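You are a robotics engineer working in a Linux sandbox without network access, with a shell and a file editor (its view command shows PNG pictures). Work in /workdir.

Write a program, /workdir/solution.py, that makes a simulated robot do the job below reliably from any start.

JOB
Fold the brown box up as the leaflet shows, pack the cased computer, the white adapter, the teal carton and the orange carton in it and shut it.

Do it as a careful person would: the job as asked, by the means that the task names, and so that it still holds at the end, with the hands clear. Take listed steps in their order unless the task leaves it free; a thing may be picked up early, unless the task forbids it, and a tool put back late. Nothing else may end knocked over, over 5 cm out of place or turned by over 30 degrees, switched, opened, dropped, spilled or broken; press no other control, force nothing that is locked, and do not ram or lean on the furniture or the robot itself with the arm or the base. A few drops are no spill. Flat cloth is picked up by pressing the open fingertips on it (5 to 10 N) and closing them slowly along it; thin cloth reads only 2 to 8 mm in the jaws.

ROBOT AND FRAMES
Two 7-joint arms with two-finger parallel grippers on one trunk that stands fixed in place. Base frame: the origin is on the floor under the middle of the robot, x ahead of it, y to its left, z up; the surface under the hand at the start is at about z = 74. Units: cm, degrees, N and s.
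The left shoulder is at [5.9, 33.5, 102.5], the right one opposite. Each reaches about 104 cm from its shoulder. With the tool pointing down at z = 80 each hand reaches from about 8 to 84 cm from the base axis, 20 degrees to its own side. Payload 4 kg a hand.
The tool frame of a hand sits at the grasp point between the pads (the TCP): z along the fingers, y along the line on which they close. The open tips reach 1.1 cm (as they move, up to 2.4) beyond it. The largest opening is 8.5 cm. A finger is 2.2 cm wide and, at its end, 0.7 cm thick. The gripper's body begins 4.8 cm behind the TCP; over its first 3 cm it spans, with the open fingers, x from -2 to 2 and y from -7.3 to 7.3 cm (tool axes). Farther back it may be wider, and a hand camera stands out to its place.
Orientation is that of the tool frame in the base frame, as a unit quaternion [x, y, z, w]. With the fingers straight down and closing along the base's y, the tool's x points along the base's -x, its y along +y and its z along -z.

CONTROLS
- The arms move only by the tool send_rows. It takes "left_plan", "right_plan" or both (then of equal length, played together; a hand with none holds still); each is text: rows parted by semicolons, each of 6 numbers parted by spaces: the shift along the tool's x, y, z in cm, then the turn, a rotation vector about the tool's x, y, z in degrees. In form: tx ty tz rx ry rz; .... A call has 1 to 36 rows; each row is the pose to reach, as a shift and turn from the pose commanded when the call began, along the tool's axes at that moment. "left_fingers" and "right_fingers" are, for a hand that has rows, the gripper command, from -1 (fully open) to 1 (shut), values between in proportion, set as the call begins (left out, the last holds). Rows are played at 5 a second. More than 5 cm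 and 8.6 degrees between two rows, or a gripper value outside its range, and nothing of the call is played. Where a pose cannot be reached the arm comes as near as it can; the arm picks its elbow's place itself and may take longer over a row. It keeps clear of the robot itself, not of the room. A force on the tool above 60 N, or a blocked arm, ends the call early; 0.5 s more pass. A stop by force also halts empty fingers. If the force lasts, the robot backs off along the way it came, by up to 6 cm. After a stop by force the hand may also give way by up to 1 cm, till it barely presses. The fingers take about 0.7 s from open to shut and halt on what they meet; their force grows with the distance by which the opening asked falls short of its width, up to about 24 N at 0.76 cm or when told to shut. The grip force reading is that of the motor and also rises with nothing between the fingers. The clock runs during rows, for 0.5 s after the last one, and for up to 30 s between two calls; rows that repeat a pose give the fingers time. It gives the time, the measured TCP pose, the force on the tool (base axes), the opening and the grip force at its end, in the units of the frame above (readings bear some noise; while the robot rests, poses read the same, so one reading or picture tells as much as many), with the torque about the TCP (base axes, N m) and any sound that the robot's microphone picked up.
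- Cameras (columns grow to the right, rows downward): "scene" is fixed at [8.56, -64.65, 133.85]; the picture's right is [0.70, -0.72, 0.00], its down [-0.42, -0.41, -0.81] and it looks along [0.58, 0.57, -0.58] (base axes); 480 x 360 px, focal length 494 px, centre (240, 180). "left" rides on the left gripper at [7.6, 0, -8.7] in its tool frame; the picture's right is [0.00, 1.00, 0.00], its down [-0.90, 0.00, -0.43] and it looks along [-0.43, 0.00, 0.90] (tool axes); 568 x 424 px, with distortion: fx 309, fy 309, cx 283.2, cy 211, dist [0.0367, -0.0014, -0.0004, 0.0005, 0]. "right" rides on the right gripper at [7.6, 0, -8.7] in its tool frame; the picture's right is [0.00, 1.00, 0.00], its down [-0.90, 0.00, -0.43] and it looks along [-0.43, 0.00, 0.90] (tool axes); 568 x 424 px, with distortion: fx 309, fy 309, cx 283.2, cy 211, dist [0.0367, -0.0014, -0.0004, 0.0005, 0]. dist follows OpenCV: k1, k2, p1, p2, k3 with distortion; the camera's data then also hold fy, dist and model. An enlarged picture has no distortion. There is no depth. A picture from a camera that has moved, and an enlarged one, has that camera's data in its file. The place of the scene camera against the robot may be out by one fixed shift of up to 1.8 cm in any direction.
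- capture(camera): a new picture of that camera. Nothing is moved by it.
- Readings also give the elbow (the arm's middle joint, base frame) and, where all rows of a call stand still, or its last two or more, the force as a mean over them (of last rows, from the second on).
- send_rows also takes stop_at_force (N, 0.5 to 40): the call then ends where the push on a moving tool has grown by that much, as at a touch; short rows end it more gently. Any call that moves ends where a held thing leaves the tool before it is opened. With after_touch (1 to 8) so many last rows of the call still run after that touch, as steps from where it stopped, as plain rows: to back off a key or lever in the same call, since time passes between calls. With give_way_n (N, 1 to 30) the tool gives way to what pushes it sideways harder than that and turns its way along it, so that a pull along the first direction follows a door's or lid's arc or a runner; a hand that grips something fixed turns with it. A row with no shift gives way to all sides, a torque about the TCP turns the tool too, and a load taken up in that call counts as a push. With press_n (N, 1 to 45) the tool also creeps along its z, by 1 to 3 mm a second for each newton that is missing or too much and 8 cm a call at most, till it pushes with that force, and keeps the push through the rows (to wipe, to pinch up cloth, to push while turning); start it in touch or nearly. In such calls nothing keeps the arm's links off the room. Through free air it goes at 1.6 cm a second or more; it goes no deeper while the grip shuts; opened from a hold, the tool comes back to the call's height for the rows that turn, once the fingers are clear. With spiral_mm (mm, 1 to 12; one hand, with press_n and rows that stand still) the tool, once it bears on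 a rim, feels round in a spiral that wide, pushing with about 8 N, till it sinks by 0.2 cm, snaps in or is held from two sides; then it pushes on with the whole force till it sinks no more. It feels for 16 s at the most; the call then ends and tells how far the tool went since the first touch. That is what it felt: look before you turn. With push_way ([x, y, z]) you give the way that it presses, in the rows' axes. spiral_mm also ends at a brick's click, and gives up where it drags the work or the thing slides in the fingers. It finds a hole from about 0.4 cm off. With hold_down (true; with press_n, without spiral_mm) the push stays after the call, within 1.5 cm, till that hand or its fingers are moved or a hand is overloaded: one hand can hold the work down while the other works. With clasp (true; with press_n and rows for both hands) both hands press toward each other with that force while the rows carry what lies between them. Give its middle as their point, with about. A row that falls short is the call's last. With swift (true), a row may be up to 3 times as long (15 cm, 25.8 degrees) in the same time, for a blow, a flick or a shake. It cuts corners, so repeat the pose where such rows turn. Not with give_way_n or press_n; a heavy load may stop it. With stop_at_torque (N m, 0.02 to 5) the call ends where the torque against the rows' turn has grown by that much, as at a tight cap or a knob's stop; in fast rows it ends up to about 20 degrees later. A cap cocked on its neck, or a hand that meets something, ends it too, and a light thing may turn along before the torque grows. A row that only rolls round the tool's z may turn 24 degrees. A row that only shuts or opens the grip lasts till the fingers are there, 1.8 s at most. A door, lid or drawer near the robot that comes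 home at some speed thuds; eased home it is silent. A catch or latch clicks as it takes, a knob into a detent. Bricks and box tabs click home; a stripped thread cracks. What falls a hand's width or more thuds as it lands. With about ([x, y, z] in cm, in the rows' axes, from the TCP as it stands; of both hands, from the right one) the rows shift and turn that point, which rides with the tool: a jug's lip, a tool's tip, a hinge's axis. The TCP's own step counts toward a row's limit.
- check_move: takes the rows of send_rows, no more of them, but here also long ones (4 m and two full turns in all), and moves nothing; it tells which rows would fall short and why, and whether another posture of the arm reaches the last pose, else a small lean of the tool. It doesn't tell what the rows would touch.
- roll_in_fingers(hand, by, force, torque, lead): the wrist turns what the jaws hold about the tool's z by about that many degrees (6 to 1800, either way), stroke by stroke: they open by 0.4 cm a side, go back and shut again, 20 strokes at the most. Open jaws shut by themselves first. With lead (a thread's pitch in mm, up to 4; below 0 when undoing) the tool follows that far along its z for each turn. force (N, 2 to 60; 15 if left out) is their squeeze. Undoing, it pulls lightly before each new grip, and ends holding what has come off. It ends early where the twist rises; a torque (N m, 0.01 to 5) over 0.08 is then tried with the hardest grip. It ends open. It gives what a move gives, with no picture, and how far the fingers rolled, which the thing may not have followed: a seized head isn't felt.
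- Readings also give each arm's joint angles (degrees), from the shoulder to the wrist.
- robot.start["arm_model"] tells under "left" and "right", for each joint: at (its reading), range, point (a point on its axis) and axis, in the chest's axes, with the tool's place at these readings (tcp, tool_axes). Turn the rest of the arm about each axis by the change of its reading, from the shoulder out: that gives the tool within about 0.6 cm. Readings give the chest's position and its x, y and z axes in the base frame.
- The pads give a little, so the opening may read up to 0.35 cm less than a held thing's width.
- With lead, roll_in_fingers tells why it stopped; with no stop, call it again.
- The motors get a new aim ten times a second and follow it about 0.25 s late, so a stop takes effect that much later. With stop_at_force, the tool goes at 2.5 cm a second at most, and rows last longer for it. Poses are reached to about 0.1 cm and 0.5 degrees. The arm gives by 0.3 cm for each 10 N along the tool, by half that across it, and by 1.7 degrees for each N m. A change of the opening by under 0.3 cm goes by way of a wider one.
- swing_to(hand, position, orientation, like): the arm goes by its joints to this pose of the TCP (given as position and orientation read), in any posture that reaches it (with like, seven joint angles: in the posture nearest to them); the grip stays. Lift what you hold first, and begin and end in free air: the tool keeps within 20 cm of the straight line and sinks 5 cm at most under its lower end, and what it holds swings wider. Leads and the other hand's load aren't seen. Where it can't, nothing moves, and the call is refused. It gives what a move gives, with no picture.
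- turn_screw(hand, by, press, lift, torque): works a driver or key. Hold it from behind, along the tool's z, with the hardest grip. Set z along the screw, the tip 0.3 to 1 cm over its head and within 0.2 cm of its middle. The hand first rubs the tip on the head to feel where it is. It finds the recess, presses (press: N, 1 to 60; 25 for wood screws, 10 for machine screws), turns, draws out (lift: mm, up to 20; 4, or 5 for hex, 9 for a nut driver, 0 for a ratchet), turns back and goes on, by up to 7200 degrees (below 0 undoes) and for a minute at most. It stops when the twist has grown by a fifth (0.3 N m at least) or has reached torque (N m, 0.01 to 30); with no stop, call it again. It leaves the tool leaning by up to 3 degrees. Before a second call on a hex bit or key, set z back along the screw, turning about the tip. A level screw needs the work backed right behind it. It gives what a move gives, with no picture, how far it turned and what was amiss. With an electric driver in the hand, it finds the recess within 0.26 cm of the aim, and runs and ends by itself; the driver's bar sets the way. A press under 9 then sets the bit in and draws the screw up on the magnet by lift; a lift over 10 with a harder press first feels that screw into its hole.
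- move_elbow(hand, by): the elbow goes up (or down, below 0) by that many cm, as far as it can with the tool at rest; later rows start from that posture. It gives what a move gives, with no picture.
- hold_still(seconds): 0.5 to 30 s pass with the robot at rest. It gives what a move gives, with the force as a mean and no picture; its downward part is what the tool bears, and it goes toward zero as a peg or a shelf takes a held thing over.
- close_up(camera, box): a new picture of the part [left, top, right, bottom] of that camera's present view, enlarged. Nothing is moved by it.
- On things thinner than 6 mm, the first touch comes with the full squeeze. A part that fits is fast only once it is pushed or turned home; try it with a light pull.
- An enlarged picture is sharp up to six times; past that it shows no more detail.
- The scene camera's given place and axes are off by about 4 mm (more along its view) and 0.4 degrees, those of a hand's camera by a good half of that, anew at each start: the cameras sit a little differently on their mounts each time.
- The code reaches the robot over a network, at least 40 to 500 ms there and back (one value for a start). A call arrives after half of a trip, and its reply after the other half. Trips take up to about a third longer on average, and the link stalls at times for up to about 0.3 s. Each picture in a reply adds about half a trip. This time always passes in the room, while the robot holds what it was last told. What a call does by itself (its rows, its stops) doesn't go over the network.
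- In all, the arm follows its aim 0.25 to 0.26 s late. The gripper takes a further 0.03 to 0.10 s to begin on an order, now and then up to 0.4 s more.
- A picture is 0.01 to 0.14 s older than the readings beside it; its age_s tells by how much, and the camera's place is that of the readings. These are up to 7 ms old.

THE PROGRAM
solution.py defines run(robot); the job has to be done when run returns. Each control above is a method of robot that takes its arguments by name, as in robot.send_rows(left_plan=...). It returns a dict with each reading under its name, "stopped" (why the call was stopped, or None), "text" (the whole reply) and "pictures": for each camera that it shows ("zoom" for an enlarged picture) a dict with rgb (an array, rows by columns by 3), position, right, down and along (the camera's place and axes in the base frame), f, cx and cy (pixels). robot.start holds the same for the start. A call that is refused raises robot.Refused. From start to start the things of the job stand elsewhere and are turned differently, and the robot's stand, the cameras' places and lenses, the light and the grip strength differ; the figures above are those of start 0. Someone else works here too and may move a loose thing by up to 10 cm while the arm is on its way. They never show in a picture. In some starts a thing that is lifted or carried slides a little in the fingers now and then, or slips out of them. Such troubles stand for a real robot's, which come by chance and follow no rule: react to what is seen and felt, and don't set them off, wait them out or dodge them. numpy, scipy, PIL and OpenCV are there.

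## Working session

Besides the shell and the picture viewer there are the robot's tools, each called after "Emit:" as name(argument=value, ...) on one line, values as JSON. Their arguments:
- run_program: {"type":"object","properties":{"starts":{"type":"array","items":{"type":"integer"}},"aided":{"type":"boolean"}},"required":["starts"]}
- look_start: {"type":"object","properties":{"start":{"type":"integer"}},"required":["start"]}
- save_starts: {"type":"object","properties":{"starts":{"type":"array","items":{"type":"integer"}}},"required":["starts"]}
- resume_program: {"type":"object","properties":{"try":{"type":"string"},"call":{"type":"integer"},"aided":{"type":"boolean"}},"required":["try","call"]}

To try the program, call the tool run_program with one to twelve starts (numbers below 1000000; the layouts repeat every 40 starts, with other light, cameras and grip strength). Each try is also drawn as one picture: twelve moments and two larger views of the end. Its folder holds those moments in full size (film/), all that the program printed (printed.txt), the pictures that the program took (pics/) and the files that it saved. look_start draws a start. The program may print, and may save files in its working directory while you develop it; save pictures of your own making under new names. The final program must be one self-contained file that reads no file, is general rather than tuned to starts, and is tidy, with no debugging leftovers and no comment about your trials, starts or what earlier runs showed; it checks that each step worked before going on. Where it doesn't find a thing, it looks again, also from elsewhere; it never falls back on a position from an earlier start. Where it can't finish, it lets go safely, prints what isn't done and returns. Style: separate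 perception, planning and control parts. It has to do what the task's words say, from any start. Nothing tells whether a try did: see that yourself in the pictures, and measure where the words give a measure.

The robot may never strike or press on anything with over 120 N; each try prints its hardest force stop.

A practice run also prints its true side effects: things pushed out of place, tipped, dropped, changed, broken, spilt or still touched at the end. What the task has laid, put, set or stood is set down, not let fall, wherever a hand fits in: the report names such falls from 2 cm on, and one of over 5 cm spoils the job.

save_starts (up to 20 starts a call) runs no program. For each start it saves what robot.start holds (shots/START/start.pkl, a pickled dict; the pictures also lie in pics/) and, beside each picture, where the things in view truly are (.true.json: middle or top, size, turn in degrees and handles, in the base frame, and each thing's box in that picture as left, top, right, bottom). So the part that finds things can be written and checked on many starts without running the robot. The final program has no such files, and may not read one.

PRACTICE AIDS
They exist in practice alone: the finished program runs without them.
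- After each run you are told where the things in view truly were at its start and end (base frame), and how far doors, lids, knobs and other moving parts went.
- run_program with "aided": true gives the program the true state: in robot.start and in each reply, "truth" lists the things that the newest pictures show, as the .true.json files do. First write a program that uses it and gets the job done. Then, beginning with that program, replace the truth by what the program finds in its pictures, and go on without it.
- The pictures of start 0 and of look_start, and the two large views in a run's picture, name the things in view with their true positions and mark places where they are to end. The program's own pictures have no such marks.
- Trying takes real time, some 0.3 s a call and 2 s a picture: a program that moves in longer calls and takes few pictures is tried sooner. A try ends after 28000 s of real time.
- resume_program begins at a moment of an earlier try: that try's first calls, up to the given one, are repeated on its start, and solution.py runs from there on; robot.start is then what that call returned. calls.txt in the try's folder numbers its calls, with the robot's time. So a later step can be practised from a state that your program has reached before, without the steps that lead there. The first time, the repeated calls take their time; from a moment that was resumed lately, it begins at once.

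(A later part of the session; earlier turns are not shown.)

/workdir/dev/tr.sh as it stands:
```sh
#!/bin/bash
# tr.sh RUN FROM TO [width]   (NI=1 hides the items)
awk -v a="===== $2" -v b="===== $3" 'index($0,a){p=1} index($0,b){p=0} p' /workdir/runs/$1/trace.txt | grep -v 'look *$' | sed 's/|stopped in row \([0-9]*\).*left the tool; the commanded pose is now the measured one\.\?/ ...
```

Emit:
run_program(starts=[40,43,55,77,71,76,74,42,58,59], aided=true)

```text
start 40: the program ran to its end; ended at 842 s after 410 calls; force stops 0; side effects: none; picture: runs/063_start40/film.png
truly, at the start (base frame, cm): brown box middle [49.6, -11.1, 74.1], turned -154.0 degrees; cased computer middle [79.0, 18.3, 75.3], turned 165.0 degrees; brown box inside top [49.7, -11.3, 74.3], turned -154.0 degrees; white adapter middle [52.9, 12.7, 75.2], turned 13.0 degrees; teal carton middle [62.9, 14.1, 75.2], turned -100.0 degrees; orange carton middle [51.7, 21.7, 75.1], turned 161.0 degrees; brown box back wall middle [53.8, -19.6, 74.1], turned to -0.0 degrees (shut 90.0, open 0.0); brown box left side middle [60.2, -6.0, 74.1], turned to 0.0 degrees (shut 90.0, open 0.0); brown box left back ear middle [64.3, -14.5, 74.1], turned to 0.0 degrees (shut 90.0, open 0.0); brown box front wall middle [45.5, -2.6, 74.1], turned to -0.0 degrees (shut 90.0, open 0.0); brown box right side middle [39.1, -16.3, 74.1], turned to 0.0 degrees (shut 90.0, open 0.0); brown box right back ear middle [43.3, -24.7, 74.1], turned to 0.0 degrees (shut 90.0, open 0.0); brown box lid middle [57.7, -27.7, 74.1], turned to 0.0 degrees (shut 90.0, open 0.0); brown box wall top middle [44.4, -0.5, 74.1], turned to -0.0 degrees (shut 90.0, open 0.0); brown box left front ear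 middle [55.9, 2.7, 74.1], turned to 0.0 degrees (shut 90.0, open 0.0); brown box left lid wing middle [67.5, -23.2, 74.1], turned to 0.0 degrees (shut 90.0, open 0.0)
truly, at the end (base frame, cm): brown box middle [54.6, -5.9, 74.1], turned -180.0 degrees; cased computer middle [57.8, -7.5, 75.6], turned -180.0 degrees; brown box inside top [54.6, -6.1, 74.3], turned -180.0 degrees; white adapter middle [49.6, -8.9, 75.5], turned 0.0 degrees; teal carton middle [50.5, -3.0, 75.5], turned -178.0 degrees; orange carton middle [58.7, -2.8, 75.4], turned 180.0 degrees; brown box back wall middle [54.6, -13.4, 76.2], turned to 87.0 degrees (shut 90.0, open 0.0); brown box wall top middle [54.6, 1.2, 78.3], turned to 83.2 degrees (shut 90.0, open 0.0); brown box left back ear middle [61.9, -13.0, 76.2], turned to 89.4 degrees (shut 90.0, open 0.0); brown box right back ear middle [47.3, -13.0, 76.2], turned to 89.4 degrees (shut 90.0, open 0.0); brown box lid middle [54.6, -6.6, 78.0], turned to 94.8 degrees (shut 90.0, open 0.0); brown box front wall middle [54.6, 1.5, 76.2], turned to 89.3 degrees (shut 90.0, open 0.0); brown box inner wall middle [54.6, 0.8, 76.3], turned to 95.7 degrees (shut 90.0, open 0.0); brown box left lid wing middle [63.7, -6.4, 76.5], turned to 93.3 degrees (shut 90.0, open 0.0); brown box right lid wing middle [45.4, -6.4, 76.5], turned to 90.7 degrees (shut 90.0, open 0.0); brown box left side middle [64.3, -5.9, 76.2], turned to 89.4 degrees (shut 90.0, open 0.0)
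truly, parts that move: brown box back wall turns from 90 (shut) to 0 (open) degrees: -0 at the start, -0.9 to 90.6 on the way, 87 at the end; brown box left side turns from 90 (shut) to 0 (open) degrees: 0 at the start, 0 to 130.9 on the way, 89.4 at the end; brown box left back ear turns from 90 (shut) to 0 (open) degrees: 0 at the start, 0 to 149.5 on the way, 89.4 at the end; brown box front wall turns from 90 (shut) to 0 (open) degrees: -0 at the start, -0 to 91.6 on the way, 89.3 at the end; brown box right side turns from 90 (shut) to 0 (open) degrees: 0 at the start, 0 to 134.1 on the way, 89.4 at the end; brown box right back ear turns from 90 (shut) to 0 (open) degrees: 0 at the start, -0.1 to 145.2 on the way, 89.4 at the end; brown box lid turns from 90 (shut) to 0 (open) degrees: 0 at the start, -1.9 to 94.8 on the way, 94.8 at the end; brown box wall top turns from 90 (shut) to 0 (open) degrees: -0 at the start, -0.2 to 98 on the way, 83.2 at the end
The box is folded, packed and shut.

start 43: the program ran to its end; ended at 807 s after 366 calls; force stops 0; side effects: none; picture: runs/063_start43/film.png
truly, at the start (base frame, cm): brown box middle [53.5, -25.9, 74.1], turned -176.0 degrees; cased computer middle [61.4, 6.4, 75.3], turned -116.0 degrees; brown box inside top [53.5, -26.1, 74.3], turned -176.0 degrees; white adapter middle [48.1, -3.3, 75.2], turned -98.0 degrees; teal carton middle [83.2, 5.1, 75.2], turned -147.0 degrees; orange carton middle [45.9, 6.5, 75.1], turned 71.0 degrees; brown box back wall middle [54.2, -35.4, 74.1], turned to -0.0 degrees (shut 90.0, open 0.0); brown box right back ear middle [42.6, -36.1, 74.1], turned to 0.0 degrees (shut 90.0, open 0.0); brown box right lid wing middle [44.2, -45.3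, 74.1], turned to 0.0 degrees (shut 90.0, open 0.0); brown box lid middle [54.9, -44.3, 74.1], turned to 0.0 degrees (shut 90.0, open 0.0); brown box right side middle [41.8, -26.7, 74.1], turned to 0.0 degrees (shut 90.0, open 0.0); brown box left back ear middle [65.9, -34.4, 74.1], turned to 0.0 degrees (shut 90.0, open 0.0); brown box lid flap middle [55.5, -52.8, 74.1], turned to 0.0 degrees (shut 90.0, open 0.0); brown box left lid wing middle [65.6, -43.8, 74.1], turned to 0.0 degrees (shut 90.0, open 0.0); brown box front wall middle [52.9, -16.4, 74.1], turned to -0.0 degrees (shut 90.0, open 0.0); brown box left side middle [65.2, -25.1, 74.1], turned to 0.0 degrees (shut 90.0, open 0.0)
truly, at the end (base frame, cm): brown box middle [50.8, -8.1, 74.1], turned 179.0 degrees; cased computer middle [54.2, -10.1, 75.6], turned 179.0 degrees; brown box inside top [50.8, -8.2, 74.3], turned 179.0 degrees; white adapter middle [45.8, -11.0, 75.5], turned 179.0 degrees; teal carton middle [46.7, -5.1, 75.5], turned -180.0 degrees; orange carton middle [54.8, -4.7, 75.4], turned 179.0 degrees; brown box back wall middle [50.6, -15.6, 76.2], turned to 87.1 degrees (shut 90.0, open 0.0); brown box wall top middle [50.9, -1.0, 78.3], turned to 80.7 degrees (shut 90.0, open 0.0); brown box right back ear middle [43.3, -15.0, 76.2], turned to 89.4 degrees (shut 90.0, open 0.0); brown box left back ear middle [58.0, -15.3, 76.2], turned to 89.7 degrees (shut 90.0, open 0.0); brown box lid middle [50.7, -8.8, 77.9], turned to 95.5 degrees (shut 90.0, open 0.0); brown box front wall middle [50.9, -0.6, 76.2], turned to 89.4 degrees (shut 90.0, open 0.0); brown box inner wall middle [50.9, -1.3, 76.3], turned to 98.1 degrees (shut 90.0, open 0.0); brown box right lid wing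 middle [41.5, -8.4, 76.4], turned to 90.1 degrees (shut 90.0, open 0.0); brown box left lid wing middle [59.9, -8.7, 76.4], turned to 92.7 degrees (shut 90.0, open 0.0); brown box right side middle [41.1, -7.9, 76.2], turned to 89.6 degrees (shut 90.0, open 0.0)
truly, parts that move: brown box back wall turns from 90 (shut) to 0 (open) degrees: -0 at the start, -0.9 to 90.6 on the way, 87.1 at the end; brown box right back ear turns from 90 (shut) to 0 (open) degrees: 0 at the start, -6.1 to 151.2 on the way, 89.4 at the end; brown box right lid wing turns from 90 (shut) to 0 (open) degrees: 0 at the start, 0 to 168.3 on the way, 90.1 at the end; brown box lid turns from 90 (shut) to 0 (open) degrees: 0 at the start, -6.7 to 95.5 on the way, 95.5 at the end; brown box right side turns from 90 (shut) to 0 (open) degrees: 0 at the start, -0.6 to 137.3 on the way, 89.6 at the end; brown box left back ear turns from 90 (shut) to 0 (open) degrees: 0 at the start, -0.1 to 145.4 on the way, 89.7 at the end; brown box lid flap turns from 90 (shut) to 0 (open) degrees: 0 at the start, -7.4 to 106.1 on the way, 84 at the end; brown box left lid wing turns from 90 (shut) to 0 (open) degrees: 0 at the start, 0 to 159.3 on the way, 92.7 at the end
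The box is folded, packed and shut.

start 55: the program ran to its end; ended at 331 s after 138 calls; force stops 0; side effects: none; picture: runs/063_start55/film.png
truly, at the start (base frame, cm): brown box middle [54.1, -8.3, 74.1], turned -168.0 degrees; cased computer middle [71.6, 13.2, 75.3], turned -172.0 degrees; brown box inside top [54.2, -8.4, 74.3], turned -168.0 degrees; white adapter middle [51.7, 17.9, 75.2], turned 101.0 degrees; teal carton middle [81.4, 24.4, 75.2], turned -120.0 degrees; orange carton middle [70.0, 26.2, 75.1], turned 15.0 degrees; brown box back wall middle [56.1, -17.5, 74.1], turned to -0.0 degrees (shut 90.0, open 0.0); brown box right back ear middle [44.7, -19.9, 74.1], turned to 0.0 degrees (shut 90.0, open 0.0); brown box right side middle [42.7, -10.7, 74.1], turned to 0.0 degrees (shut 90.0, open 0.0); brown box lid middle [58.0, -26.3, 74.1], turned to 0.0 degrees (shut 90.0, open 0.0); brown box front wall middle [52.1, 1.0, 74.1], turned to -0.0 degrees (shut 90.0, open 0.0); brown box left back ear middle [67.5, -15.0, 74.1], turned to 0.0 degrees (shut 90.0, open 0.0); brown box left side middle [65.6, -5.8, 74.1], turned to 0.0 degrees (shut 90.0, open 0.0); brown box right lid wing middle [47.6, -28.8, 74.1], turned to 0.0 degrees (shut 90.0, open 0.0); brown box wall top middle [51.6, 3.3, 74.1], turned to -0.0 degrees (shut 90.0, open 0.0); brown box right front ear middle [40.7, -1.3, 74.1], turned to 0.0 degrees (shut 90.0, open 0.0)
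truly, at the end (base frame, cm): brown box middle [55.0, -18.7, 74.2], turned -160.0 degrees; cased computer middle [71.6, 13.2, 75.3], turned -172.0 degrees; brown box inside top [55.1, -18.9, 74.3], turned -160.0 degrees; white adapter middle [51.7, 17.9, 75.2], turned 101.0 degrees; teal carton middle [81.4, 24.4, 75.2], turned -120.0 degrees; orange carton middle [70.0, 26.2, 75.1], turned 15.0 degrees; brown box right side middle [45.4, -22.1, 76.1], turned to 74.5 degrees (shut 90.0, open 0.0); brown box right front ear middle [44.3, -13.3, 76.7], turned to 51.2 degrees (shut 90.0, open 0.0); brown box inner wall middle [50.3, -5.3, 74.2], turned to 0.1 degrees (shut 90.0, open 0.0); brown box wall top middle [51.0, -7.5, 74.2], turned to -0.1 degrees (shut 90.0, open 0.0); brown box left front ear middle [59.6, -9.3, 76.6], turned to 84.4 degrees (shut 90.0, open 0.0); brown box right back ear middle [48.9, -30.9, 76.2], turned to 7.1 degrees (shut 90.0, open 0.0); brown box front wall middle [51.8, -9.8, 74.2], turned to -0.0 degrees (shut 90.0, open 0.0); brown box back wall middle [58.2, -27.6, 74.2], turned to 0.0 degrees (shut 90.0, open 0.0); brown box left side middle [64.5, -15.3, 76.2], turned to 79.4 degrees (shut 90.0, open 0.0); brown box left back ear middle [64.8, -23.0, 76.6], turned to 84.1 degrees (shut 90.0, open 0.0)
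truly, parts that move: brown box back wall turns from 90 (shut) to 0 (open) degrees: -0 at the start, -5.5 to 0.6 on the way, 0 at the end; brown box right back ear turns from 90 (shut) to 0 (open) degrees: 0 at the start, -4.6 to 17.3 on the way, 7.1 at the end; brown box right side turns from 90 (shut) to 0 (open) degrees: 0 at the start, -0.3 to 136.5 on the way, 74.5 at the end; brown box lid turns from 90 (shut) to 0 (open) degrees: 0 at the start, -0.1 to 4.1 on the way, 0.2 at the end; brown box front wall turns from 90 (shut) to 0 (open) degrees: -0 at the start, -2.5 to 1.3 on the way, -0 at the end; brown box left back ear turns from 90 (shut) to 0 (open) degrees: 0 at the start, -0.1 to 149.6 on the way, 84.1 at the end; brown box left side turns from 90 (shut) to 0 (open) degrees: 0 at the start, 0 to 133.8 on the way, 79.4 at the end; brown box right lid wing turns from 90 (shut) to 0 (open) degrees: 0 at the start, 0 to 0.3 on the way, 0.2 at the end
Stopped: an ear would not stay in. Not done: fold the ears, raise the front wall, lock the front wall, pack the four things, move the tray to the middle, fold the back wall and the flap, fold the wings, raise the lid, shut the lid.

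start 77: the program ran to its end; ended at 893 s after 402 calls; force stops 0; side effects: none; picture: runs/063_start77/film.png
truly, at the start (base frame, cm): brown box middle [51.6, -9.7, 74.1], turned -171.0 degrees; cased computer middle [78.1, 21.1, 75.3], turned 63.0 degrees; brown box inside top [51.6, -9.9, 74.3], turned -171.0 degrees; white adapter middle [51.3, 16.6, 75.2], turned -11.0 degrees; teal carton middle [66.3, 30.5, 75.2], turned -51.0 degrees; orange carton middle [43.3, 18.5, 75.1], turned -65.0 degrees; brown box back wall middle [53.0, -19.1, 74.1], turned to -0.0 degrees (shut 90.0, open 0.0); brown box left side middle [63.2, -8.0, 74.1], turned to 0.0 degrees (shut 90.0, open 0.0); brown box front wall middle [50.2, -0.3, 74.1], turned to -0.0 degrees (shut 90.0, open 0.0); brown box left back ear middle [64.6, -17.3, 74.1], turned to 0.0 degrees (shut 90.0, open 0.0); brown box right side middle [40.0, -11.4, 74.1], turned to 0.0 degrees (shut 90.0, open 0.0); brown box right back ear middle [41.4, -20.7, 74.1], turned to 0.0 degrees (shut 90.0, open 0.0); brown box wall top middle [49.9, 2.0, 74.1], turned to -0.0 degrees (shut 90.0, open 0.0); brown box lid middle [54.3, -27.9, 74.1], turned to 0.0 degrees (shut 90.0, open 0.0); brown box left front ear middle [61.7, 1.6, 74.1], turned to 0.0 degrees (shut 90.0, open 0.0); brown box inner wall middle [49.5, 4.4, 74.1], turned to 0.0 degrees (shut 90.0, open 0.0)
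truly, at the end (base frame, cm): brown box middle [55.1, -5.0, 74.1], turned -175.0 degrees; cased computer middle [58.2, -6.7, 75.6], turned 4.0 degrees; brown box inside top [55.1, -5.2, 74.3], turned -175.0 degrees; white adapter middle [50.7, -8.5, 75.5], turned 5.0 degrees; teal carton middle [50.9, -2.5, 75.5], turned 5.0 degrees; orange carton middle [58.7, -1.4, 75.4], turned 4.0 degrees; brown box wall top middle [54.5, 2.1, 78.3], turned to 81.4 degrees (shut 90.0, open 0.0); brown box back wall middle [55.7, -12.5, 76.2], turned to 87.0 degrees (shut 90.0, open 0.0); brown box right back ear middle [48.4, -12.7, 76.2], turned to 89.3 degrees (shut 90.0, open 0.0); brown box front wall middle [54.5, 2.4, 76.2], turned to 89.3 degrees (shut 90.0, open 0.0); brown box inner wall middle [54.6, 1.7, 76.3], turned to 97.5 degrees (shut 90.0, open 0.0); brown box lid middle [55.2, -5.7, 78.1], turned to 94.4 degrees (shut 90.0, open 0.0); brown box left back ear middle [63.0, -11.5, 76.2], turned to 89.5 degrees (shut 90.0, open 0.0); brown box right lid wing middle [46.0, -6.2, 76.5], turned to 90.8 degrees (shut 90.0, open 0.0); brown box right side middle [45.5, -5.8, 76.2], turned to 89.3 degrees (shut 90.0, open 0.0); brown box left lid wing middle [64.3, -4.8, 76.5], turned to 92.8 degrees (shut 90.0, open 0.0)
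truly, parts that move: brown box back wall turns from 90 (shut) to 0 (open) degrees: -0 at the start, -0.8 to 90.6 on the way, 87 at the end; brown box left side turns from 90 (shut) to 0 (open) degrees: 0 at the start, 0 to 133 on the way, 88.6 at the end; brown box front wall turns from 90 (shut) to 0 (open) degrees: -0 at the start, -0 to 91.6 on the way, 89.3 at the end; brown box left back ear turns from 90 (shut) to 0 (open) degrees: 0 at the start, 0 to 149.6 on the way, 89.5 at the end; brown box right side turns from 90 (shut) to 0 (open) degrees: 0 at the start, 0 to 135.4 on the way, 89.3 at the end; brown box right back ear turns from 90 (shut) to 0 (open) degrees: 0 at the start, -2.1 to 155.6 on the way, 89.3 at the end; brown box wall top turns from 90 (shut) to 0 (open) degrees: -0 at the start, -0.1 to 98.2 on the way, 81.4 at the end; brown box lid turns from 90 (shut) to 0 (open) degrees: 0 at the start, -0.6 to 94.4 on the way, 94.4 at the end
The box is folded, packed and shut.

start 71: the program ran to its end; ended at 322 s after 148 calls; force stops 0; side effects: none; picture: runs/063_start71/film.png
truly, at the start (base frame, cm): brown box middle [54.7, -11.8, 74.1], turned 168.0 degrees; cased computer middle [59.8, 18.6, 75.3], turned -17.0 degrees; brown box inside top [54.7, -12.0, 74.3], turned 168.0 degrees; white adapter middle [48.8, 12.4, 75.2], turned -20.0 degrees; teal carton middle [76.8, 29.0, 75.2], turned -157.0 degrees; orange carton middle [52.6, 27.7, 75.1], turned -132.0 degrees; brown box right side middle [43.2, -9.3, 74.1], turned to 0.0 degrees (shut 90.0, open 0.0); brown box right back ear middle [41.3, -18.5, 74.1], turned to 0.0 degrees (shut 90.0, open 0.0); brown box right front ear middle [45.3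, 0.1, 74.1], turned to 0.0 degrees (shut 90.0, open 0.0); brown box back wall middle [52.7, -21.1, 74.1], turned to -0.0 degrees (shut 90.0, open 0.0); brown box inner wall middle [57.7, 2.1, 74.1], turned to 0.0 degrees (shut 90.0, open 0.0); brown box front wall middle [56.7, -2.5, 74.1], turned to -0.0 degrees (shut 90.0, open 0.0); brown box wall top middle [57.2, -0.2, 74.1], turned to -0.0 degrees (shut 90.0, open 0.0); brown box right lid wing middle [40.3, -27.8, 74.1], turned to 0.0 degrees (shut 90.0, open 0.0); white spacer middle [58.2, 57.0, 75.1], turned -90.0 degrees; brown box lid middle [50.8, -29.8, 74.1], turned to 0.0 degrees (shut 90.0, open 0.0)
truly, at the end (base frame, cm): brown box middle [54.0, -20.7, 74.2], turned -180.0 degrees; cased computer middle [59.8, 18.6, 75.3], turned -17.0 degrees; brown box inside top [54.0, -20.8, 74.3], turned -180.0 degrees; white adapter middle [48.8, 12.4, 75.2], turned -20.0 degrees; teal carton middle [76.8, 29.0, 75.2], turned -157.0 degrees; orange carton middle [52.6, 27.7, 75.1], turned -132.0 degrees; brown box inner wall middle [53.9, -6.5, 74.1], turned to 0.1 degrees (shut 90.0, open 0.0); brown box right side middle [43.9, -20.7, 76.2], turned to 80.0 degrees (shut 90.0, open 0.0); brown box wall top middle [53.9, -8.8, 74.2], turned to -0.1 degrees (shut 90.0, open 0.0); brown box front wall middle [53.9, -11.2, 74.2], turned to -0.0 degrees (shut 90.0, open 0.0); brown box right back ear middle [44.0, -30.1, 76.1], turned to -1.2 degrees (shut 90.0, open 0.0); brown box right front ear middle [43.8, -11.1, 76.2], turned to -1.1 degrees (shut 90.0, open 0.0); brown box back wall middle [54.0, -30.1, 74.2], turned to 0.0 degrees (shut 90.0, open 0.0); brown box left front ear middle [65.6, -11.0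, 74.2], turned to 0.3 degrees (shut 90.0, open 0.0); brown box left side middle [65.7, -20.6, 74.2], turned to 0.2 degrees (shut 90.0, open 0.0); brown box lid middle [54.1, -39.1, 74.1], turned to -0.0 degrees (shut 90.0, open 0.0)
truly, parts that move: brown box right side turns from 90 (shut) to 0 (open) degrees: 0 at the start, 0 to 135 on the way, 80 at the end; brown box right back ear turns from 90 (shut) to 0 (open) degrees: 0 at the start, -1.5 to 0.1 on the way, -1.2 at the end; brown box right front ear turns from 90 (shut) to 0 (open) degrees: 0 at the start, -1.6 to 0 on the way, -1.1 at the end; brown box back wall turns from 90 (shut) to 0 (open) degrees: -0 at the start, -0.1 to 0.1 on the way, 0 at the end; brown box inner wall turns from 90 (shut) to 0 (open) degrees: 0 at the start, 0 to 0.2 on the way, 0.1 at the end; brown box front wall turns from 90 (shut) to 0 (open) degrees: -0 at the start, -0 to 0.4 on the way, -0 at the end; brown box wall top turns from 90 (shut) to 0 (open) degrees: -0 at the start, -0.2 to -0 on the way, -0.1 at the end; brown box right lid wing turns from 90 (shut) to 0 (open) degrees: 0 at the start, 0 to 0.2 on the way, 0.2 at the end
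Stopped: an ear would not stay in. Not done: fold the ears, raise the front wall, lock the front wall, pack the four things, move the tray to the middle, fold the back wall and the flap, fold the wings, raise the lid, shut the lid.

start 76: the program ran to its end; ended at 475 s after 189 calls; force stops 0; side effects: none; picture: runs/063_start76/film.png
truly, at the start (base frame, cm): brown box middle [65.1, -24.5, 74.1], turned -159.0 degrees; cased computer middle [68.8, 8.2, 75.3], turned -158.0 degrees; brown box inside top [65.2, -24.6, 74.3], turned -159.0 degrees; white adapter middle [56.5, 14.4, 75.2], turned -108.0 degrees; teal carton middle [78.9, -3.5, 75.2], turned 66.0 degrees; orange carton middle [69.4, -2.2, 75.1], turned 103.0 degrees; brown box right side middle [54.2, -28.7, 74.1], turned to 0.0 degrees (shut 90.0, open 0.0); brown box right back ear middle [57.6, -37.5, 74.1], turned to 0.0 degrees (shut 90.0, open 0.0); brown box right front ear middle [50.7, -19.7, 74.1], turned to 0.0 degrees (shut 90.0, open 0.0); brown box back wall middle [68.5, -33.3, 74.1], turned to -0.0 degrees (shut 90.0, open 0.0); brown box right lid wing middle [61.8, -45.8, 74.1], turned to 0.0 degrees (shut 90.0, open 0.0); brown box front wall middle [61.7, -15.6, 74.1], turned to -0.0 degrees (shut 90.0, open 0.0); brown box wall top middle [60.9, -13.4, 74.1], turned to -0.0 degrees (shut 90.0, open 0.0); brown box inner wall middle [60.0, -11.2, 74.1], turned to 0.0 degrees (shut 90.0, open 0.0); brown box lid middle [71.7, -41.7, 74.1], turned to 0.0 degrees (shut 90.0, open 0.0); brown box left side middle [76.1, -20.3, 74.1], turned to 0.0 degrees (shut 90.0, open 0.0)
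truly, at the end (base frame, cm): brown box middle [60.2, -28.6, 74.2], turned -178.0 degrees; cased computer middle [68.8, 8.2, 75.3], turned -158.0 degrees; brown box inside top [60.2, -28.8, 74.3], turned -178.0 degrees; white adapter middle [56.5, 14.4, 75.2], turned -108.0 degrees; teal carton middle [78.9, -3.5, 75.2], turned 66.0 degrees; orange carton middle [69.4, -2.2, 75.1], turned 103.0 degrees; brown box right back ear middle [53.1, -36.2, 76.2], turned to 82.6 degrees (shut 90.0, open 0.0); brown box right side middle [50.6, -28.9, 76.2], turned to 89.9 degrees (shut 90.0, open 0.0); brown box wall top middle [60.0, -21.5, 78.3], turned to 78.6 degrees (shut 90.0, open 0.0); brown box right front ear middle [52.9, -21.7, 76.2], turned to 89.5 degrees (shut 90.0, open 0.0); brown box inner wall middle [60.0, -21.9, 76.4], turned to 100.2 degrees (shut 90.0, open 0.0); brown box front wall middle [60.0, -21.2, 76.2], turned to 89.4 degrees (shut 90.0, open 0.0); brown box back wall middle [60.5, -38.1, 74.2], turned to -0.1 degrees (shut 90.0, open 0.0); brown box left back ear middle [67.8, -35.8, 76.3], turned to 83.0 degrees (shut 90.0, open 0.0); brown box left side middle [69.9, -28.4, 76.2], turned to 88.3 degrees (shut 90.0, open 0.0); brown box left front ear middle [67.2, -21.3, 76.3], turned to 89.5 degrees (shut 90.0, open 0.0)
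truly, parts that move: brown box right side turns from 90 (shut) to 0 (open) degrees: 0 at the start, -0.7 to 135.3 on the way, 89.9 at the end; brown box right back ear turns from 90 (shut) to 0 (open) degrees: 0 at the start, -2 to 146.2 on the way, 82.6 at the end; brown box right front ear turns from 90 (shut) to 0 (open) degrees: 0 at the start, -2 to 149.2 on the way, 89.5 at the end; brown box back wall turns from 90 (shut) to 0 (open) degrees: -0 at the start, -0.9 to 0.1 on the way, -0.1 at the end; brown box right lid wing turns from 90 (shut) to 0 (open) degrees: 0 at the start, 0 to 0.4 on the way, 0.3 at the end; brown box front wall turns from 90 (shut) to 0 (open) degrees: -0 at the start, -0.1 to 91.7 on the way, 89.4 at the end; brown box wall top turns from 90 (shut) to 0 (open) degrees: -0 at the start, -0.3 to 98.3 on the way, 78.6 at the end; brown box inner wall turns from 90 (shut) to 0 (open) degrees: 0 at the start, -0.9 to 108.8 on the way, 100.2 at the end
Stopped: the hands would meet. Not done: lock the front wall, pack the four things, move the tray to the middle, fold the back wall and the flap, fold the wings, raise the lid, shut the lid.

start 74: the program ran to its end; ended at 1003 s after 443 calls; force stops 0; side effects: none; picture: runs/063_start74/film.png
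truly, at the start (base frame, cm): brown box middle [55.2, -11.9, 74.1], turned -151.0 degrees; cased computer middle [49.5, 12.3, 75.3], turned 106.0 degrees; brown box inside top [55.3, -12.1, 74.3], turned -151.0 degrees; white adapter middle [59.3, 19.5, 75.2], turned 69.0 degrees; teal carton middle [58.0, 30.7, 75.2], turned -42.0 degrees; orange carton middle [47.1, 25.3, 75.1], turned 115.0 degrees; brown box front wall middle [50.7, -3.6, 74.1], turned to -0.0 degrees (shut 90.0, open 0.0); brown box wall top middle [49.5, -1.5, 74.1], turned to -0.0 degrees (shut 90.0, open 0.0); brown box right side middle [45.0, -17.5, 74.1], turned to 0.0 degrees (shut 90.0, open 0.0); brown box inner wall middle [48.4, 0.5, 74.1], turned to 0.0 degrees (shut 90.0, open 0.0); brown box back wall middle [59.8, -20.2, 74.1], turned to -0.0 degrees (shut 90.0, open 0.0); brown box left side middle [65.5, -6.3, 74.1], turned to 0.0 degrees (shut 90.0, open 0.0); brown box right front ear middle [40.4, -9.1, 74.1], turned to 0.0 degrees (shut 90.0, open 0.0); brown box left front ear middle [60.9, 2.2, 74.1], turned to 0.0 degrees (shut 90.0, open 0.0); brown box right back ear middle [49.5, -25.8, 74.1], turned to 0.0 degrees (shut 90.0, open 0.0); brown box left back ear middle [70.0, -14.6, 74.1], turned to 0.0 degrees (shut 90.0, open 0.0)
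truly, at the end (base frame, cm): brown box middle [49.9, -7.5, 74.1], turned -178.0 degrees; cased computer middle [53.7, -9.3, 75.6], turned 2.0 degrees; brown box inside top [49.9, -7.7, 74.3], turned -178.0 degrees; white adapter middle [45.3, -10.7, 75.5], turned 3.0 degrees; teal carton middle [45.6, -4.8, 75.5], turned 2.0 degrees; orange carton middle [53.8, -4.2, 75.4], turned -177.0 degrees; brown box back wall middle [50.2, -15.0, 76.2], turned to 87.1 degrees (shut 90.0, open 0.0); brown box wall top middle [49.6, -0.4, 78.3], turned to 82.5 degrees (shut 90.0, open 0.0); brown box right back ear middle [42.8, -14.9, 76.2], turned to 89.3 degrees (shut 90.0, open 0.0); brown box left back ear middle [57.5, -14.3, 76.2], turned to 89.4 degrees (shut 90.0, open 0.0); brown box lid middle [49.9, -8.2, 78.0], turned to 94.8 degrees (shut 90.0, open 0.0); brown box front wall middle [49.6, -0.1, 76.2], turned to 89.3 degrees (shut 90.0, open 0.0); brown box inner wall middle [49.6, -0.8, 76.3], turned to 96.5 degrees (shut 90.0, open 0.0); brown box lid flap middle [49.6, -1.2, 76.2], turned to 84.7 degrees (shut 90.0, open 0.0); brown box right lid wing middle [40.7, -8.3, 76.5], turned to 89.6 degrees (shut 90.0, open 0.0); brown box left lid wing middle [59.0, -7.6, 76.5], turned to 94.0 degrees (shut 90.0, open 0.0)
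truly, parts that move: brown box front wall turns from 90 (shut) to 0 (open) degrees: -0 at the start, -0 to 91.7 on the way, 89.3 at the end; brown box wall top turns from 90 (shut) to 0 (open) degrees: -0 at the start, -0.2 to 98.4 on the way, 82.5 at the end; brown box right side turns from 90 (shut) to 0 (open) degrees: 0 at the start, -0.9 to 135.3 on the way, 89.4 at the end; brown box inner wall turns from 90 (shut) to 0 (open) degrees: 0 at the start, 0 to 108.2 on the way, 96.5 at the end; brown box back wall turns from 90 (shut) to 0 (open) degrees: -0 at the start, -0.8 to 90.6 on the way, 87.1 at the end; brown box left side turns from 90 (shut) to 0 (open) degrees: 0 at the start, 0 to 133.1 on the way, 89.4 at the end; brown box right front ear turns from 90 (shut) to 0 (open) degrees: 0 at the start, -2 to 146.9 on the way, 89.5 at the end; brown box left front ear turns from 90 (shut) to 0 (open) degrees: 0 at the start, 0 to 150.2 on the way, 89.5 at the end
The box is folded, packed and shut.

start 42: the program ran to its end; ended at 886 s after 430 calls; force stops 0; side effects: none; picture: runs/063_start42/film.png
truly, at the start (base frame, cm): brown box middle [62.9, -23.7, 74.1], turned 176.0 degrees; cased computer middle [73.2, 3.7, 75.3], turned -69.0 degrees; brown box inside top [62.9, -23.8, 74.3], turned 176.0 degrees; white adapter middle [57.9, -3.9, 75.2], turned -171.0 degrees; teal carton middle [76.5, 16.8, 75.2], turned -173.0 degrees; orange carton middle [62.9, 13.8, 75.1], turned -83.0 degrees; brown box right side middle [51.3, -22.8, 74.1], turned to 0.0 degrees (shut 90.0, open 0.0); brown box right front ear middle [52.0, -13.2, 74.1], turned to 0.0 degrees (shut 90.0, open 0.0); brown box right back ear middle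 [50.6, -32.2, 74.1], turned to 0.0 degrees (shut 90.0, open 0.0); brown box front wall middle [63.6, -14.2, 74.1], turned to -0.0 degrees (shut 90.0, open 0.0); brown box back wall middle [62.3, -33.1, 74.1], turned to -0.0 degrees (shut 90.0, open 0.0); brown box wall top middle [63.8, -11.8, 74.1], turned to -0.0 degrees (shut 90.0, open 0.0); brown box inner wall middle [64.0, -9.5, 74.1], turned to 0.0 degrees (shut 90.0, open 0.0); brown box right lid wing middle [50.9, -41.5, 74.1], turned to 0.0 degrees (shut 90.0, open 0.0); brown box lid middle [61.6, -42.0, 74.1], turned to 0.0 degrees (shut 90.0, open 0.0); brown box left side middle [74.6, -24.5, 74.1], turned to 0.0 degrees (shut 90.0, open 0.0)
truly, at the end (base frame, cm): brown box middle [55.0, -5.6, 74.1], turned -179.0 degrees; cased computer middle [58.5, -7.3, 75.6], turned -179.0 degrees; brown box inside top [55.0, -5.8, 74.3], turned -179.0 degrees; white adapter middle [50.3, -8.4, 75.5], turned -179.0 degrees; teal carton middle [51.0, -2.7, 75.5], turned -179.0 degrees; orange carton middle [59.1, -2.0, 75.4], turned 1.0 degrees; brown box back wall middle [55.1, -13.1, 76.2], turned to 87.1 degrees (shut 90.0, open 0.0); brown box wall top middle [55.0, 1.5, 78.3], turned to 81.9 degrees (shut 90.0, open 0.0); brown box left back ear middle [62.4, -12.6, 76.2], turned to 89.5 degrees (shut 90.0, open 0.0); brown box right back ear middle [47.8, -12.8, 76.2], turned to 89.4 degrees (shut 90.0, open 0.0); brown box lid middle [55.0, -6.3, 78.0], turned to 95.1 degrees (shut 90.0, open 0.0); brown box front wall middle [55.0, 1.8, 76.2], turned to 89.3 degrees (shut 90.0, open 0.0); brown box inner wall middle [55.0, 1.1, 76.3], turned to 97.0 degrees (shut 90.0, open 0.0); brown box left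 lid wing middle [64.1, -6.0, 76.4], turned to 94.0 degrees (shut 90.0, open 0.0); brown box right lid wing middle [45.9, -6.2, 76.4], turned to 90.3 degrees (shut 90.0, open 0.0); brown box left side middle [64.7, -5.5, 76.2], turned to 89.5 degrees (shut 90.0, open 0.0)
truly, parts that move: brown box right side turns from 90 (shut) to 0 (open) degrees: 0 at the start, -1.1 to 135.8 on the way, 89.5 at the end; brown box right front ear turns from 90 (shut) to 0 (open) degrees: 0 at the start, -3.1 to 147.5 on the way, 89.5 at the end; brown box right back ear turns from 90 (shut) to 0 (open) degrees: 0 at the start, -3.1 to 155.3 on the way, 89.4 at the end; brown box front wall turns from 90 (shut) to 0 (open) degrees: -0 at the start, -0 to 91.6 on the way, 89.3 at the end; brown box back wall turns from 90 (shut) to 0 (open) degrees: -0 at the start, -1.1 to 90.6 on the way, 87.1 at the end; brown box wall top turns from 90 (shut) to 0 (open) degrees: -0 at the start, -0.2 to 98.6 on the way, 81.9 at the end; brown box inner wall turns from 90 (shut) to 0 (open) degrees: 0 at the start, -1.4 to 107.9 on the way, 97 at the end; brown box right lid wing turns from 90 (shut) to 0 (open) degrees: 0 at the start, -0.9 to 167.3 on the way, 90.3 at the end
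The box is folded, packed and shut.

start 58: the program ran to its end; ended at 932 s after 469 calls; force stops 0; side effects: none; picture: runs/063_start58/film.png
truly, at the start (base frame, cm): brown box middle [63.4, -26.9, 74.1], turned -160.0 degrees; cased computer middle [77.1, 5.5, 75.3], turned 149.0 degrees; brown box inside top [63.5, -27.1, 74.3], turned -160.0 degrees; white adapter middle [65.8, 6.9, 75.2], turned -141.0 degrees; teal carton middle [76.4, 15.6, 75.2], turned -140.0 degrees; orange carton middle [67.9, 17.1, 75.1], turned 101.0 degrees; brown box right side middle [52.4, -31.0, 74.1], turned to 0.0 degrees (shut 90.0, open 0.0); brown box right front ear middle [49.1, -21.9, 74.1], turned to 0.0 degrees (shut 90.0, open 0.0); brown box right back ear middle [55.7, -39.8, 74.1], turned to 0.0 degrees (shut 90.0, open 0.0); brown box front wall middle [60.2, -18.0, 74.1], turned to -0.0 degrees (shut 90.0, open 0.0); brown box wall top middle [59.3, -15.8, 74.1], turned to -0.0 degrees (shut 90.0, open 0.0); brown box inner wall middle [58.5, -13.6, 74.1], turned to 0.0 degrees (shut 90.0, open 0.0); brown box back wall middle [66.7, -35.8, 74.1], turned to -0.0 degrees (shut 90.0, open 0.0); brown box right lid wing middle [59.8, -48.2, 74.1], turned to 0.0 degrees (shut 90.0, open 0.0); brown box lid middle [69.8, -44.2, 74.1], turned to 0.0 degrees (shut 90.0, open 0.0); brown box left side middle [74.4, -22.9, 74.1], turned to 0.0 degrees (shut 90.0, open 0.0)
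truly, at the end (base frame, cm): brown box middle [54.2, -6.4, 74.1], turned -179.0 degrees; cased computer middle [57.8, -8.2, 75.6], turned -179.0 degrees; brown box inside top [54.2, -6.5, 74.3], turned -179.0 degrees; white adapter middle [49.5, -9.5, 75.5], turned -179.0 degrees; teal carton middle [49.8, -3.8, 75.5], turned -179.0 degrees; orange carton middle [57.9, -2.7, 75.4], turned -179.0 degrees; brown box back wall middle [54.3, -13.9, 76.2], turned to 87.1 degrees (shut 90.0, open 0.0); brown box wall top middle [54.0, 0.7, 78.3], turned to 82.6 degrees (shut 90.0, open 0.0); brown box right back ear middle [47.0, -13.6, 76.2], turned to 89.5 degrees (shut 90.0, open 0.0); brown box left back ear middle [61.6, -13.3, 76.2], turned to 89.4 degrees (shut 90.0, open 0.0); brown box lid middle [54.2, -7.1, 78.0], turned to 95.1 degrees (shut 90.0, open 0.0); brown box front wall middle [54.0, 1.1, 76.2], turned to 89.3 degrees (shut 90.0, open 0.0); brown box inner wall middle [54.0, 0.4, 76.3], turned to 96.3 degrees (shut 90.0, open 0.0); brown box left lid wing middle [63.2, -6.7, 76.4], turned to 95.7 degrees (shut 90.0, open 0.0); brown box right lid wing middle [45.0, -7.0, 76.4], turned to 89.4 degrees (shut 90.0, open 0.0); brown box right side middle [44.5, -6.5, 76.2], turned to 89.5 degrees (shut 90.0, open 0.0)
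truly, parts that move: brown box right side turns from 90 (shut) to 0 (open) degrees: 0 at the start, -1.5 to 135 on the way, 89.5 at the end; brown box right front ear turns from 90 (shut) to 0 (open) degrees: 0 at the start, -1.5 to 150 on the way, 89.5 at the end; brown box right back ear turns from 90 (shut) to 0 (open) degrees: 0 at the start, -1.5 to 148.4 on the way, 89.5 at the end; brown box front wall turns from 90 (shut) to 0 (open) degrees: -0 at the start, -0 to 91.8 on the way, 89.3 at the end; brown box wall top turns from 90 (shut) to 0 (open) degrees: -0 at the start, -0.2 to 98.7 on the way, 82.6 at the end; brown box inner wall turns from 90 (shut) to 0 (open) degrees: 0 at the start, -1.6 to 108.8 on the way, 96.3 at the end; brown box back wall turns from 90 (shut) to 0 (open) degrees: -0 at the start, -0.7 to 90.6 on the way, 87.1 at the end; brown box right lid wing turns from 90 (shut) to 0 (open) degrees: 0 at the start, -2.9 to 163.4 on the way, 89.4 at the end
The box is folded, packed and shut.

start 59: the program ran to its end; ended at 858 s after 403 calls; force stops 0; side effects: none; picture: runs/063_start59/film.png
truly, at the start (base frame, cm): brown box middle [49.9, -18.4, 74.1], turned -178.0 degrees; cased computer middle [66.0, 3.3, 75.3], turned 14.0 degrees; brown box inside top [49.9, -18.6, 74.3], turned -178.0 degrees; white adapter middle [56.8, 21.8, 75.2], turned 76.0 degrees; teal carton middle [73.2, 12.8, 75.2], turned 64.0 degrees; orange carton middle [46.2, 3.4, 75.1], turned -163.0 degrees; brown box right side middle [38.1, -18.8, 74.1], turned to 0.0 degrees (shut 90.0, open 0.0); brown box right back ear middle [38.5, -28.2, 74.1], turned to 0.0 degrees (shut 90.0, open 0.0); brown box right front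 ear middle [37.9, -9.1, 74.1], turned to 0.0 degrees (shut 90.0, open 0.0); brown box back wall middle [50.2, -27.9, 74.1], turned to -0.0 degrees (shut 90.0, open 0.0); brown box front wall middle [49.5, -8.9, 74.1], turned to -0.0 degrees (shut 90.0, open 0.0); brown box wall top middle [49.5, -6.5, 74.1], turned to -0.0 degrees (shut 90.0, open 0.0); brown box inner wall middle [49.4, -4.2, 74.1], turned to 0.0 degrees (shut 90.0, open 0.0); brown box right lid wing middle [39.7, -37.4, 74.1], turned to 0.0 degrees (shut 90.0, open 0.0); brown box lid middle [50.4, -36.8, 74.1], turned to 0.0 degrees (shut 90.0, open 0.0); brown box left side middle [61.6, -18.0, 74.1], turned to 0.0 degrees (shut 90.0, open 0.0)
truly, at the end (base frame, cm): brown box middle [55.0, -5.9, 74.1], turned -176.0 degrees; cased computer middle [58.9, -8.1, 75.6], turned 3.0 degrees; brown box inside top [55.0, -6.1, 74.3], turned -176.0 degrees; white adapter middle [50.5, -9.3, 75.5], turned 4.0 degrees; teal carton middle [50.7, -3.5, 75.5], turned 3.0 degrees; orange carton middle [59.0, -2.6, 75.4], turned -177.0 degrees; brown box wall top middle [54.6, 1.2, 78.3], turned to 83.0 degrees (shut 90.0, open 0.0); brown box back wall middle [55.5, -13.4, 76.2], turned to 87.1 degrees (shut 90.0, open 0.0); brown box right back ear middle [48.1, -13.4, 76.2], turned to 89.5 degrees (shut 90.0, open 0.0); brown box front wall middle [54.5, 1.5, 76.2], turned to 89.3 degrees (shut 90.0, open 0.0); brown box inner wall middle [54.6, 0.8, 76.3], turned to 95.9 degrees (shut 90.0, open 0.0); brown box left back ear middle [62.8, -12.5, 76.2], turned to 89.5 degrees (shut 90.0, open 0.0); brown box lid middle [55.0, -6.6, 78.0], turned to 95.1 degrees (shut 90.0, open 0.0); brown box right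 lid wing middle [45.9, -6.9, 76.4], turned to 90.0 degrees (shut 90.0, open 0.0); brown box right side middle [45.4, -6.5, 76.2], turned to 89.5 degrees (shut 90.0, open 0.0); brown box left lid wing middle [64.1, -5.8, 76.4], turned to 93.9 degrees (shut 90.0, open 0.0)
truly, parts that move: brown box right side turns from 90 (shut) to 0 (open) degrees: 0 at the start, 0 to 135.5 on the way, 89.5 at the end; brown box right back ear turns from 90 (shut) to 0 (open) degrees: 0 at the start, -2.4 to 145.4 on the way, 89.5 at the end; brown box right front ear turns from 90 (shut) to 0 (open) degrees: 0 at the start, -2.4 to 145.3 on the way, 89.5 at the end; brown box back wall turns from 90 (shut) to 0 (open) degrees: -0 at the start, -0.6 to 90.6 on the way, 87.1 at the end; brown box front wall turns from 90 (shut) to 0 (open) degrees: -0 at the start, -0 to 91.7 on the way, 89.3 at the end; brown box wall top turns from 90 (shut) to 0 (open) degrees: -0 at the start, -0.2 to 98.1 on the way, 83 at the end; brown box inner wall turns from 90 (shut) to 0 (open) degrees: 0 at the start, -1.2 to 107.9 on the way, 95.9 at the end; brown box right lid wing turns from 90 (shut) to 0 (open) degrees: 0 at the start, 0 to 164 on the way, 90 at the end
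The box is folded, packed and shut.
```

```bash
cd /workdir; NI=1 dev/tr.sh 063_start55 fold_ears zzz 150 | head -48; echo; NI=1 dev/tr.sh 063_start71 fold_sides fold_ears 150 | tail -32
```

```text
===== fold_ears [  30   49  -14   83  -30   30 -103] [-27   8 -36 129  20  21 -23]
85 fold_ears.hold L [0.3 -14.1 10.1] F[0 1 1] o0.00 
86 hold.press.approach L [0.0 -14.1 2.2] F[0 0 0] o0.00 
87 fold_ears.hold.press L [-0.1 -13.9 0.9] F[3 -2 12] o0.00 
88 fold_ears.hold.press L [-0.1 -13.9 0.9] F[0 1 10] o0.00 
89 fold_ears.hold.press L [-0.1 -13.9 0.9] F[1 0 14] o0.00 
90 fold_ears.hold.press L [-0.1 -13.9 0.9] F[1 -1 18] o0.00 
91 fold_ears.measure.view_box lhold18 R [4.2 3.1 17.8] F[0 0 0] o0.02 
    fit_box 49.74 -20.51 179.53 moved -0.03 -0.02 0.13 n 127/170 ERR 0.04 0.19 -0.47
93 fold_ears.fold_ear.approach lhold18 R [-13.5 9.7 6.5] F[0 0 0] o0.02 
94 fold_ears.fold_ear lhold18 R [-7.4 5.2 2.0 ] F[0 0 0] o0.02 LBE150 LS73
95 fold_ears.fold_ear lhold18 R [-6.7 8.1 6.4] F[0 0 0] o0.02 LBE84
96 fold_ears.fold_ear.approach lhold18 R [-13.6 -9.7 6.6] F[-1 -1 0] o0.02 
97 fold_ears.fold_ear lhold18 R [-7.4 -4.8 2.0 ] F[0 0 0] o0.02 LFE150
98 fold_ears.fold_ear lhold18 R [-7.0 -7.7 6.6] F[0 0 0] o0.02 LFE85
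99 fold_ears.right_side_up lhold18 R [-12.8 3.3 6.7] F[1 0 0] o0.02 box[49.4,-20.7,74.2]179t0 LS80
100 fold_ears.measure.view_box lhold18 R [4.1 3.3 17.8] F[0 0 0] o0.02 
    fit_box 49.45 -20.51 178.54 moved -0.29 0.00 -0.99 n 120/172 ERR 0.05 0.19 -0.46
    card_share 0.00
    card_share 0.00
102 fold_ears.fold_ear.approach lhold18 R [13.4 10.1 6.6] F[0 0 0] o0.02 
103 fold_ears.fold_ear lhold20 R [7.7 6.1 2.0 ] F[5 18 4] o0.02 box[51.4,-18.5,74.3]-179t1 RBE17 RS111 BW-6 LID4
104 fold_ears.fold_ear lhold19 R [6.8 7.8 6.6] F[1 -1 -1] o0.02 box[51.9,-18.8,74.2]-176t0 RBE8 RS81 BW-0 LID0
105 fold_ears.fold_ear.approach lhold19 R [13.7 -9.6 6.4] F[0 -1 0] o0.02 
106 fold_ears.fold_ear lhold15 R [7.3 -5.3 2.1] F[1 0 0] o0.02 box[54.5,-19.1,74.2]-166t0 RFE8 RS96
107 fold_ears.fold_ear lhold15 R [6.7 -8.4 6.6] F[1 0 0] o0.02 RS81
108 fold_ears.right_side_up lhold16 R [12.4 2.7 6.6] F[-1 -1 0] o0.02 
109 fold_ears.measure.view_box lhold16 R [4.1 2.7 17.9] F[0 0 0] o0.02 
    fit_box NONE
111 fold_ears.measure.view_box lhold16 R [8.1 5.7 17.8] F[0 0 0] o0.02 Q[2 1 -17 135 23 22 -40] 
    fit_box NONE
113 fold_ears.measure.view_box lhold16 R [1.0 3.8 17.8] F[0 0 0] o0.02 
    fit_box NONE
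    card_share 0.00
    card_share 0.67
115 fold_ears.fold_ear.approach lhold16 R [13.6 -10.0 6.6] F[0 -1 0] o0.02 
116 fold_ears.fold_ear lhold16 R [7.3 -5.4 1.9] F[1 -6 0] o0.02 box[55.5,-19.1,74.2]-161t1 RFE86 FW-2 RS69
117 fold_ears.fold_ear lhold15 R [6.9 -8.0 6.7] F[1 0 1] o0.02 RFE47 RS77
118 fold_ears.right_side_up lhold15 R [12.5 2.9 6.5] F[0 0 -1] o0.02 
119 fold_ears.measure.view_box lhold16 R [4.3 3.2 17.7] F[0 0 0] o0.02 
    fit_box NONE
121 fold_ears.measure.view_box lhold16 R [8.4 6.2 17.7] F[1 0 0] o0.02 Q[8 0 -10 136 22 21 -38] 
    fit_box NONE
123 fold_ears.measure.view_box lhold16 R [1.3 4.2 17.6] F[-1 0 0] o0.02 
    fit_box NONE
    card_share 0.00
    card_share 0.89
125 fold_ears.fold_ear.approach lhold16 R [13.6 -9.6 6.4] F[0 0 0] o0.02 

79 fold_sides.fold_over.catch lhold26 R [-6.0 0.6 -0.7] F[-3 0 5] o8.50 
80 fold_sides.fold_over.catch lhold25 R [-5.4 0.6 -0.7] F[-4 1 6] o8.50 
81 fold_sides.fold_over.catch lhold25 R [-4.5 0.6 -0.7] F[-3 1 6] o8.49 
82 fold_sides.fold_over.catch lhold25 R [-3.5 0.6 -0.6] F[-3 1 5] o8.50 
83 fold_sides.fold_over.catch lhold26 R [-2.8 0.4 -0.7] F[-3 0 6] o8.50 
84 fold_sides.fold_over.catch lhold23 R [-4.2 0.5 1.2] F[1 0 0] o8.48 box[55.2,-20.2]-180t0
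85 fold_sides.fold_over lhold24 R [-6.2 0.5 1.5] F[-1 0 0] o8.48 
86 fold_over.catch.approach lhold24 R [-6.3 0.5 0.4] F[0 0 0] o8.48 
87 fold_sides.fold_over.catch lhold24 R [-5.0 0.5 -0.7] F[-3 0 6] o8.48 
88 fold_sides.fold_over.catch lhold24 R [-4.2 0.5 -0.6] F[-3 0 6] o8.50 
89 fold_sides.fold_over.catch lhold24 R [-3.4 0.5 -0.7] F[-3 0 5] o8.50 
90 fold_sides.fold_over.catch lhold24 R [-2.5 0.5 -0.7] F[-2 0 6] o8.50 
91 fold_sides.fold_over.catch lhold25 R [-1.9 0.6 -0.6] F[-9 0 5] o8.50 
92 fold_sides.fold_over.catch lhold25 R [-3.0 0.6 1.2] F[0 1 0] o8.50 
93 fold_sides.fold_over lhold25 R [-5.1 0.7 1.2] F[1 0 0] o8.50 
94 fold_over.catch.approach lhold25 R [-5.2 0.6 0.2] F[0 0 0] o8.50 
95 fold_sides.fold_over.catch lhold25 R [-4.0 0.6 -0.7] F[-2 0 4] o8.50 
96 fold_sides.fold_over.catch lhold25 R [-3.2 0.5 -0.7] F[-3 0 4] o8.50 
97 fold_sides.fold_over.catch lhold25 R [-2.4 0.5 -0.6] F[-2 1 5] o8.50 
98 fold_sides.fold_over.catch lhold25 R [-1.9 0.4 -0.6] F[-8 1 5] o8.50 
99 fold_sides.fold_over.catch lhold25 R [-1.6 0.5 -0.6] F[-12 1 2] o8.50 box[54.9,-20.2]-180t0
100 fold_sides.fold_over.catch lhold26 R [-2.0 0.5 1.4] F[-3 1 -2] o8.50 
101 fold_sides.fold_over lhold26 R [-4.4 0.4 1.3] F[0 1 1] o8.50 
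102 fold_sides.fold_over lhold25 R [-1.5 0.8 1.5] F[-9 0 -4] o8.50 
103 fold_sides.fold_over lhold24 R [1.2 2.9 2.6] F[-32 -11 15] o8.50 box[53.8,-20.9]-180t0
104 fold_sides.fold_over lhold25 R [1.3 2.9 2.6] F[-32 -11 15] o8.50 
105 fold_sides.fold_over lhold25 R [1.3 3.0 2.6] F[-31 -10 15] o8.50 
106 fold_sides.fold_over lhold27 R [-0.8 3.5 7.2] F[0 0 0] o8.50 
107 fold_sides.measure.view_box lhold27 R [4.2 9.1 17.9] F[0 0 0] o0.01 
    fit_box 54.94 -20.38 177.96 moved -0.07 -0.14 -2.82 n 77/170 ERR 0.94 0.42 -2.04
    card_share 0.00
109 fold_sides.lift L [1.0 -0.9 7.9] F[-1 1 0] o0.00 
```

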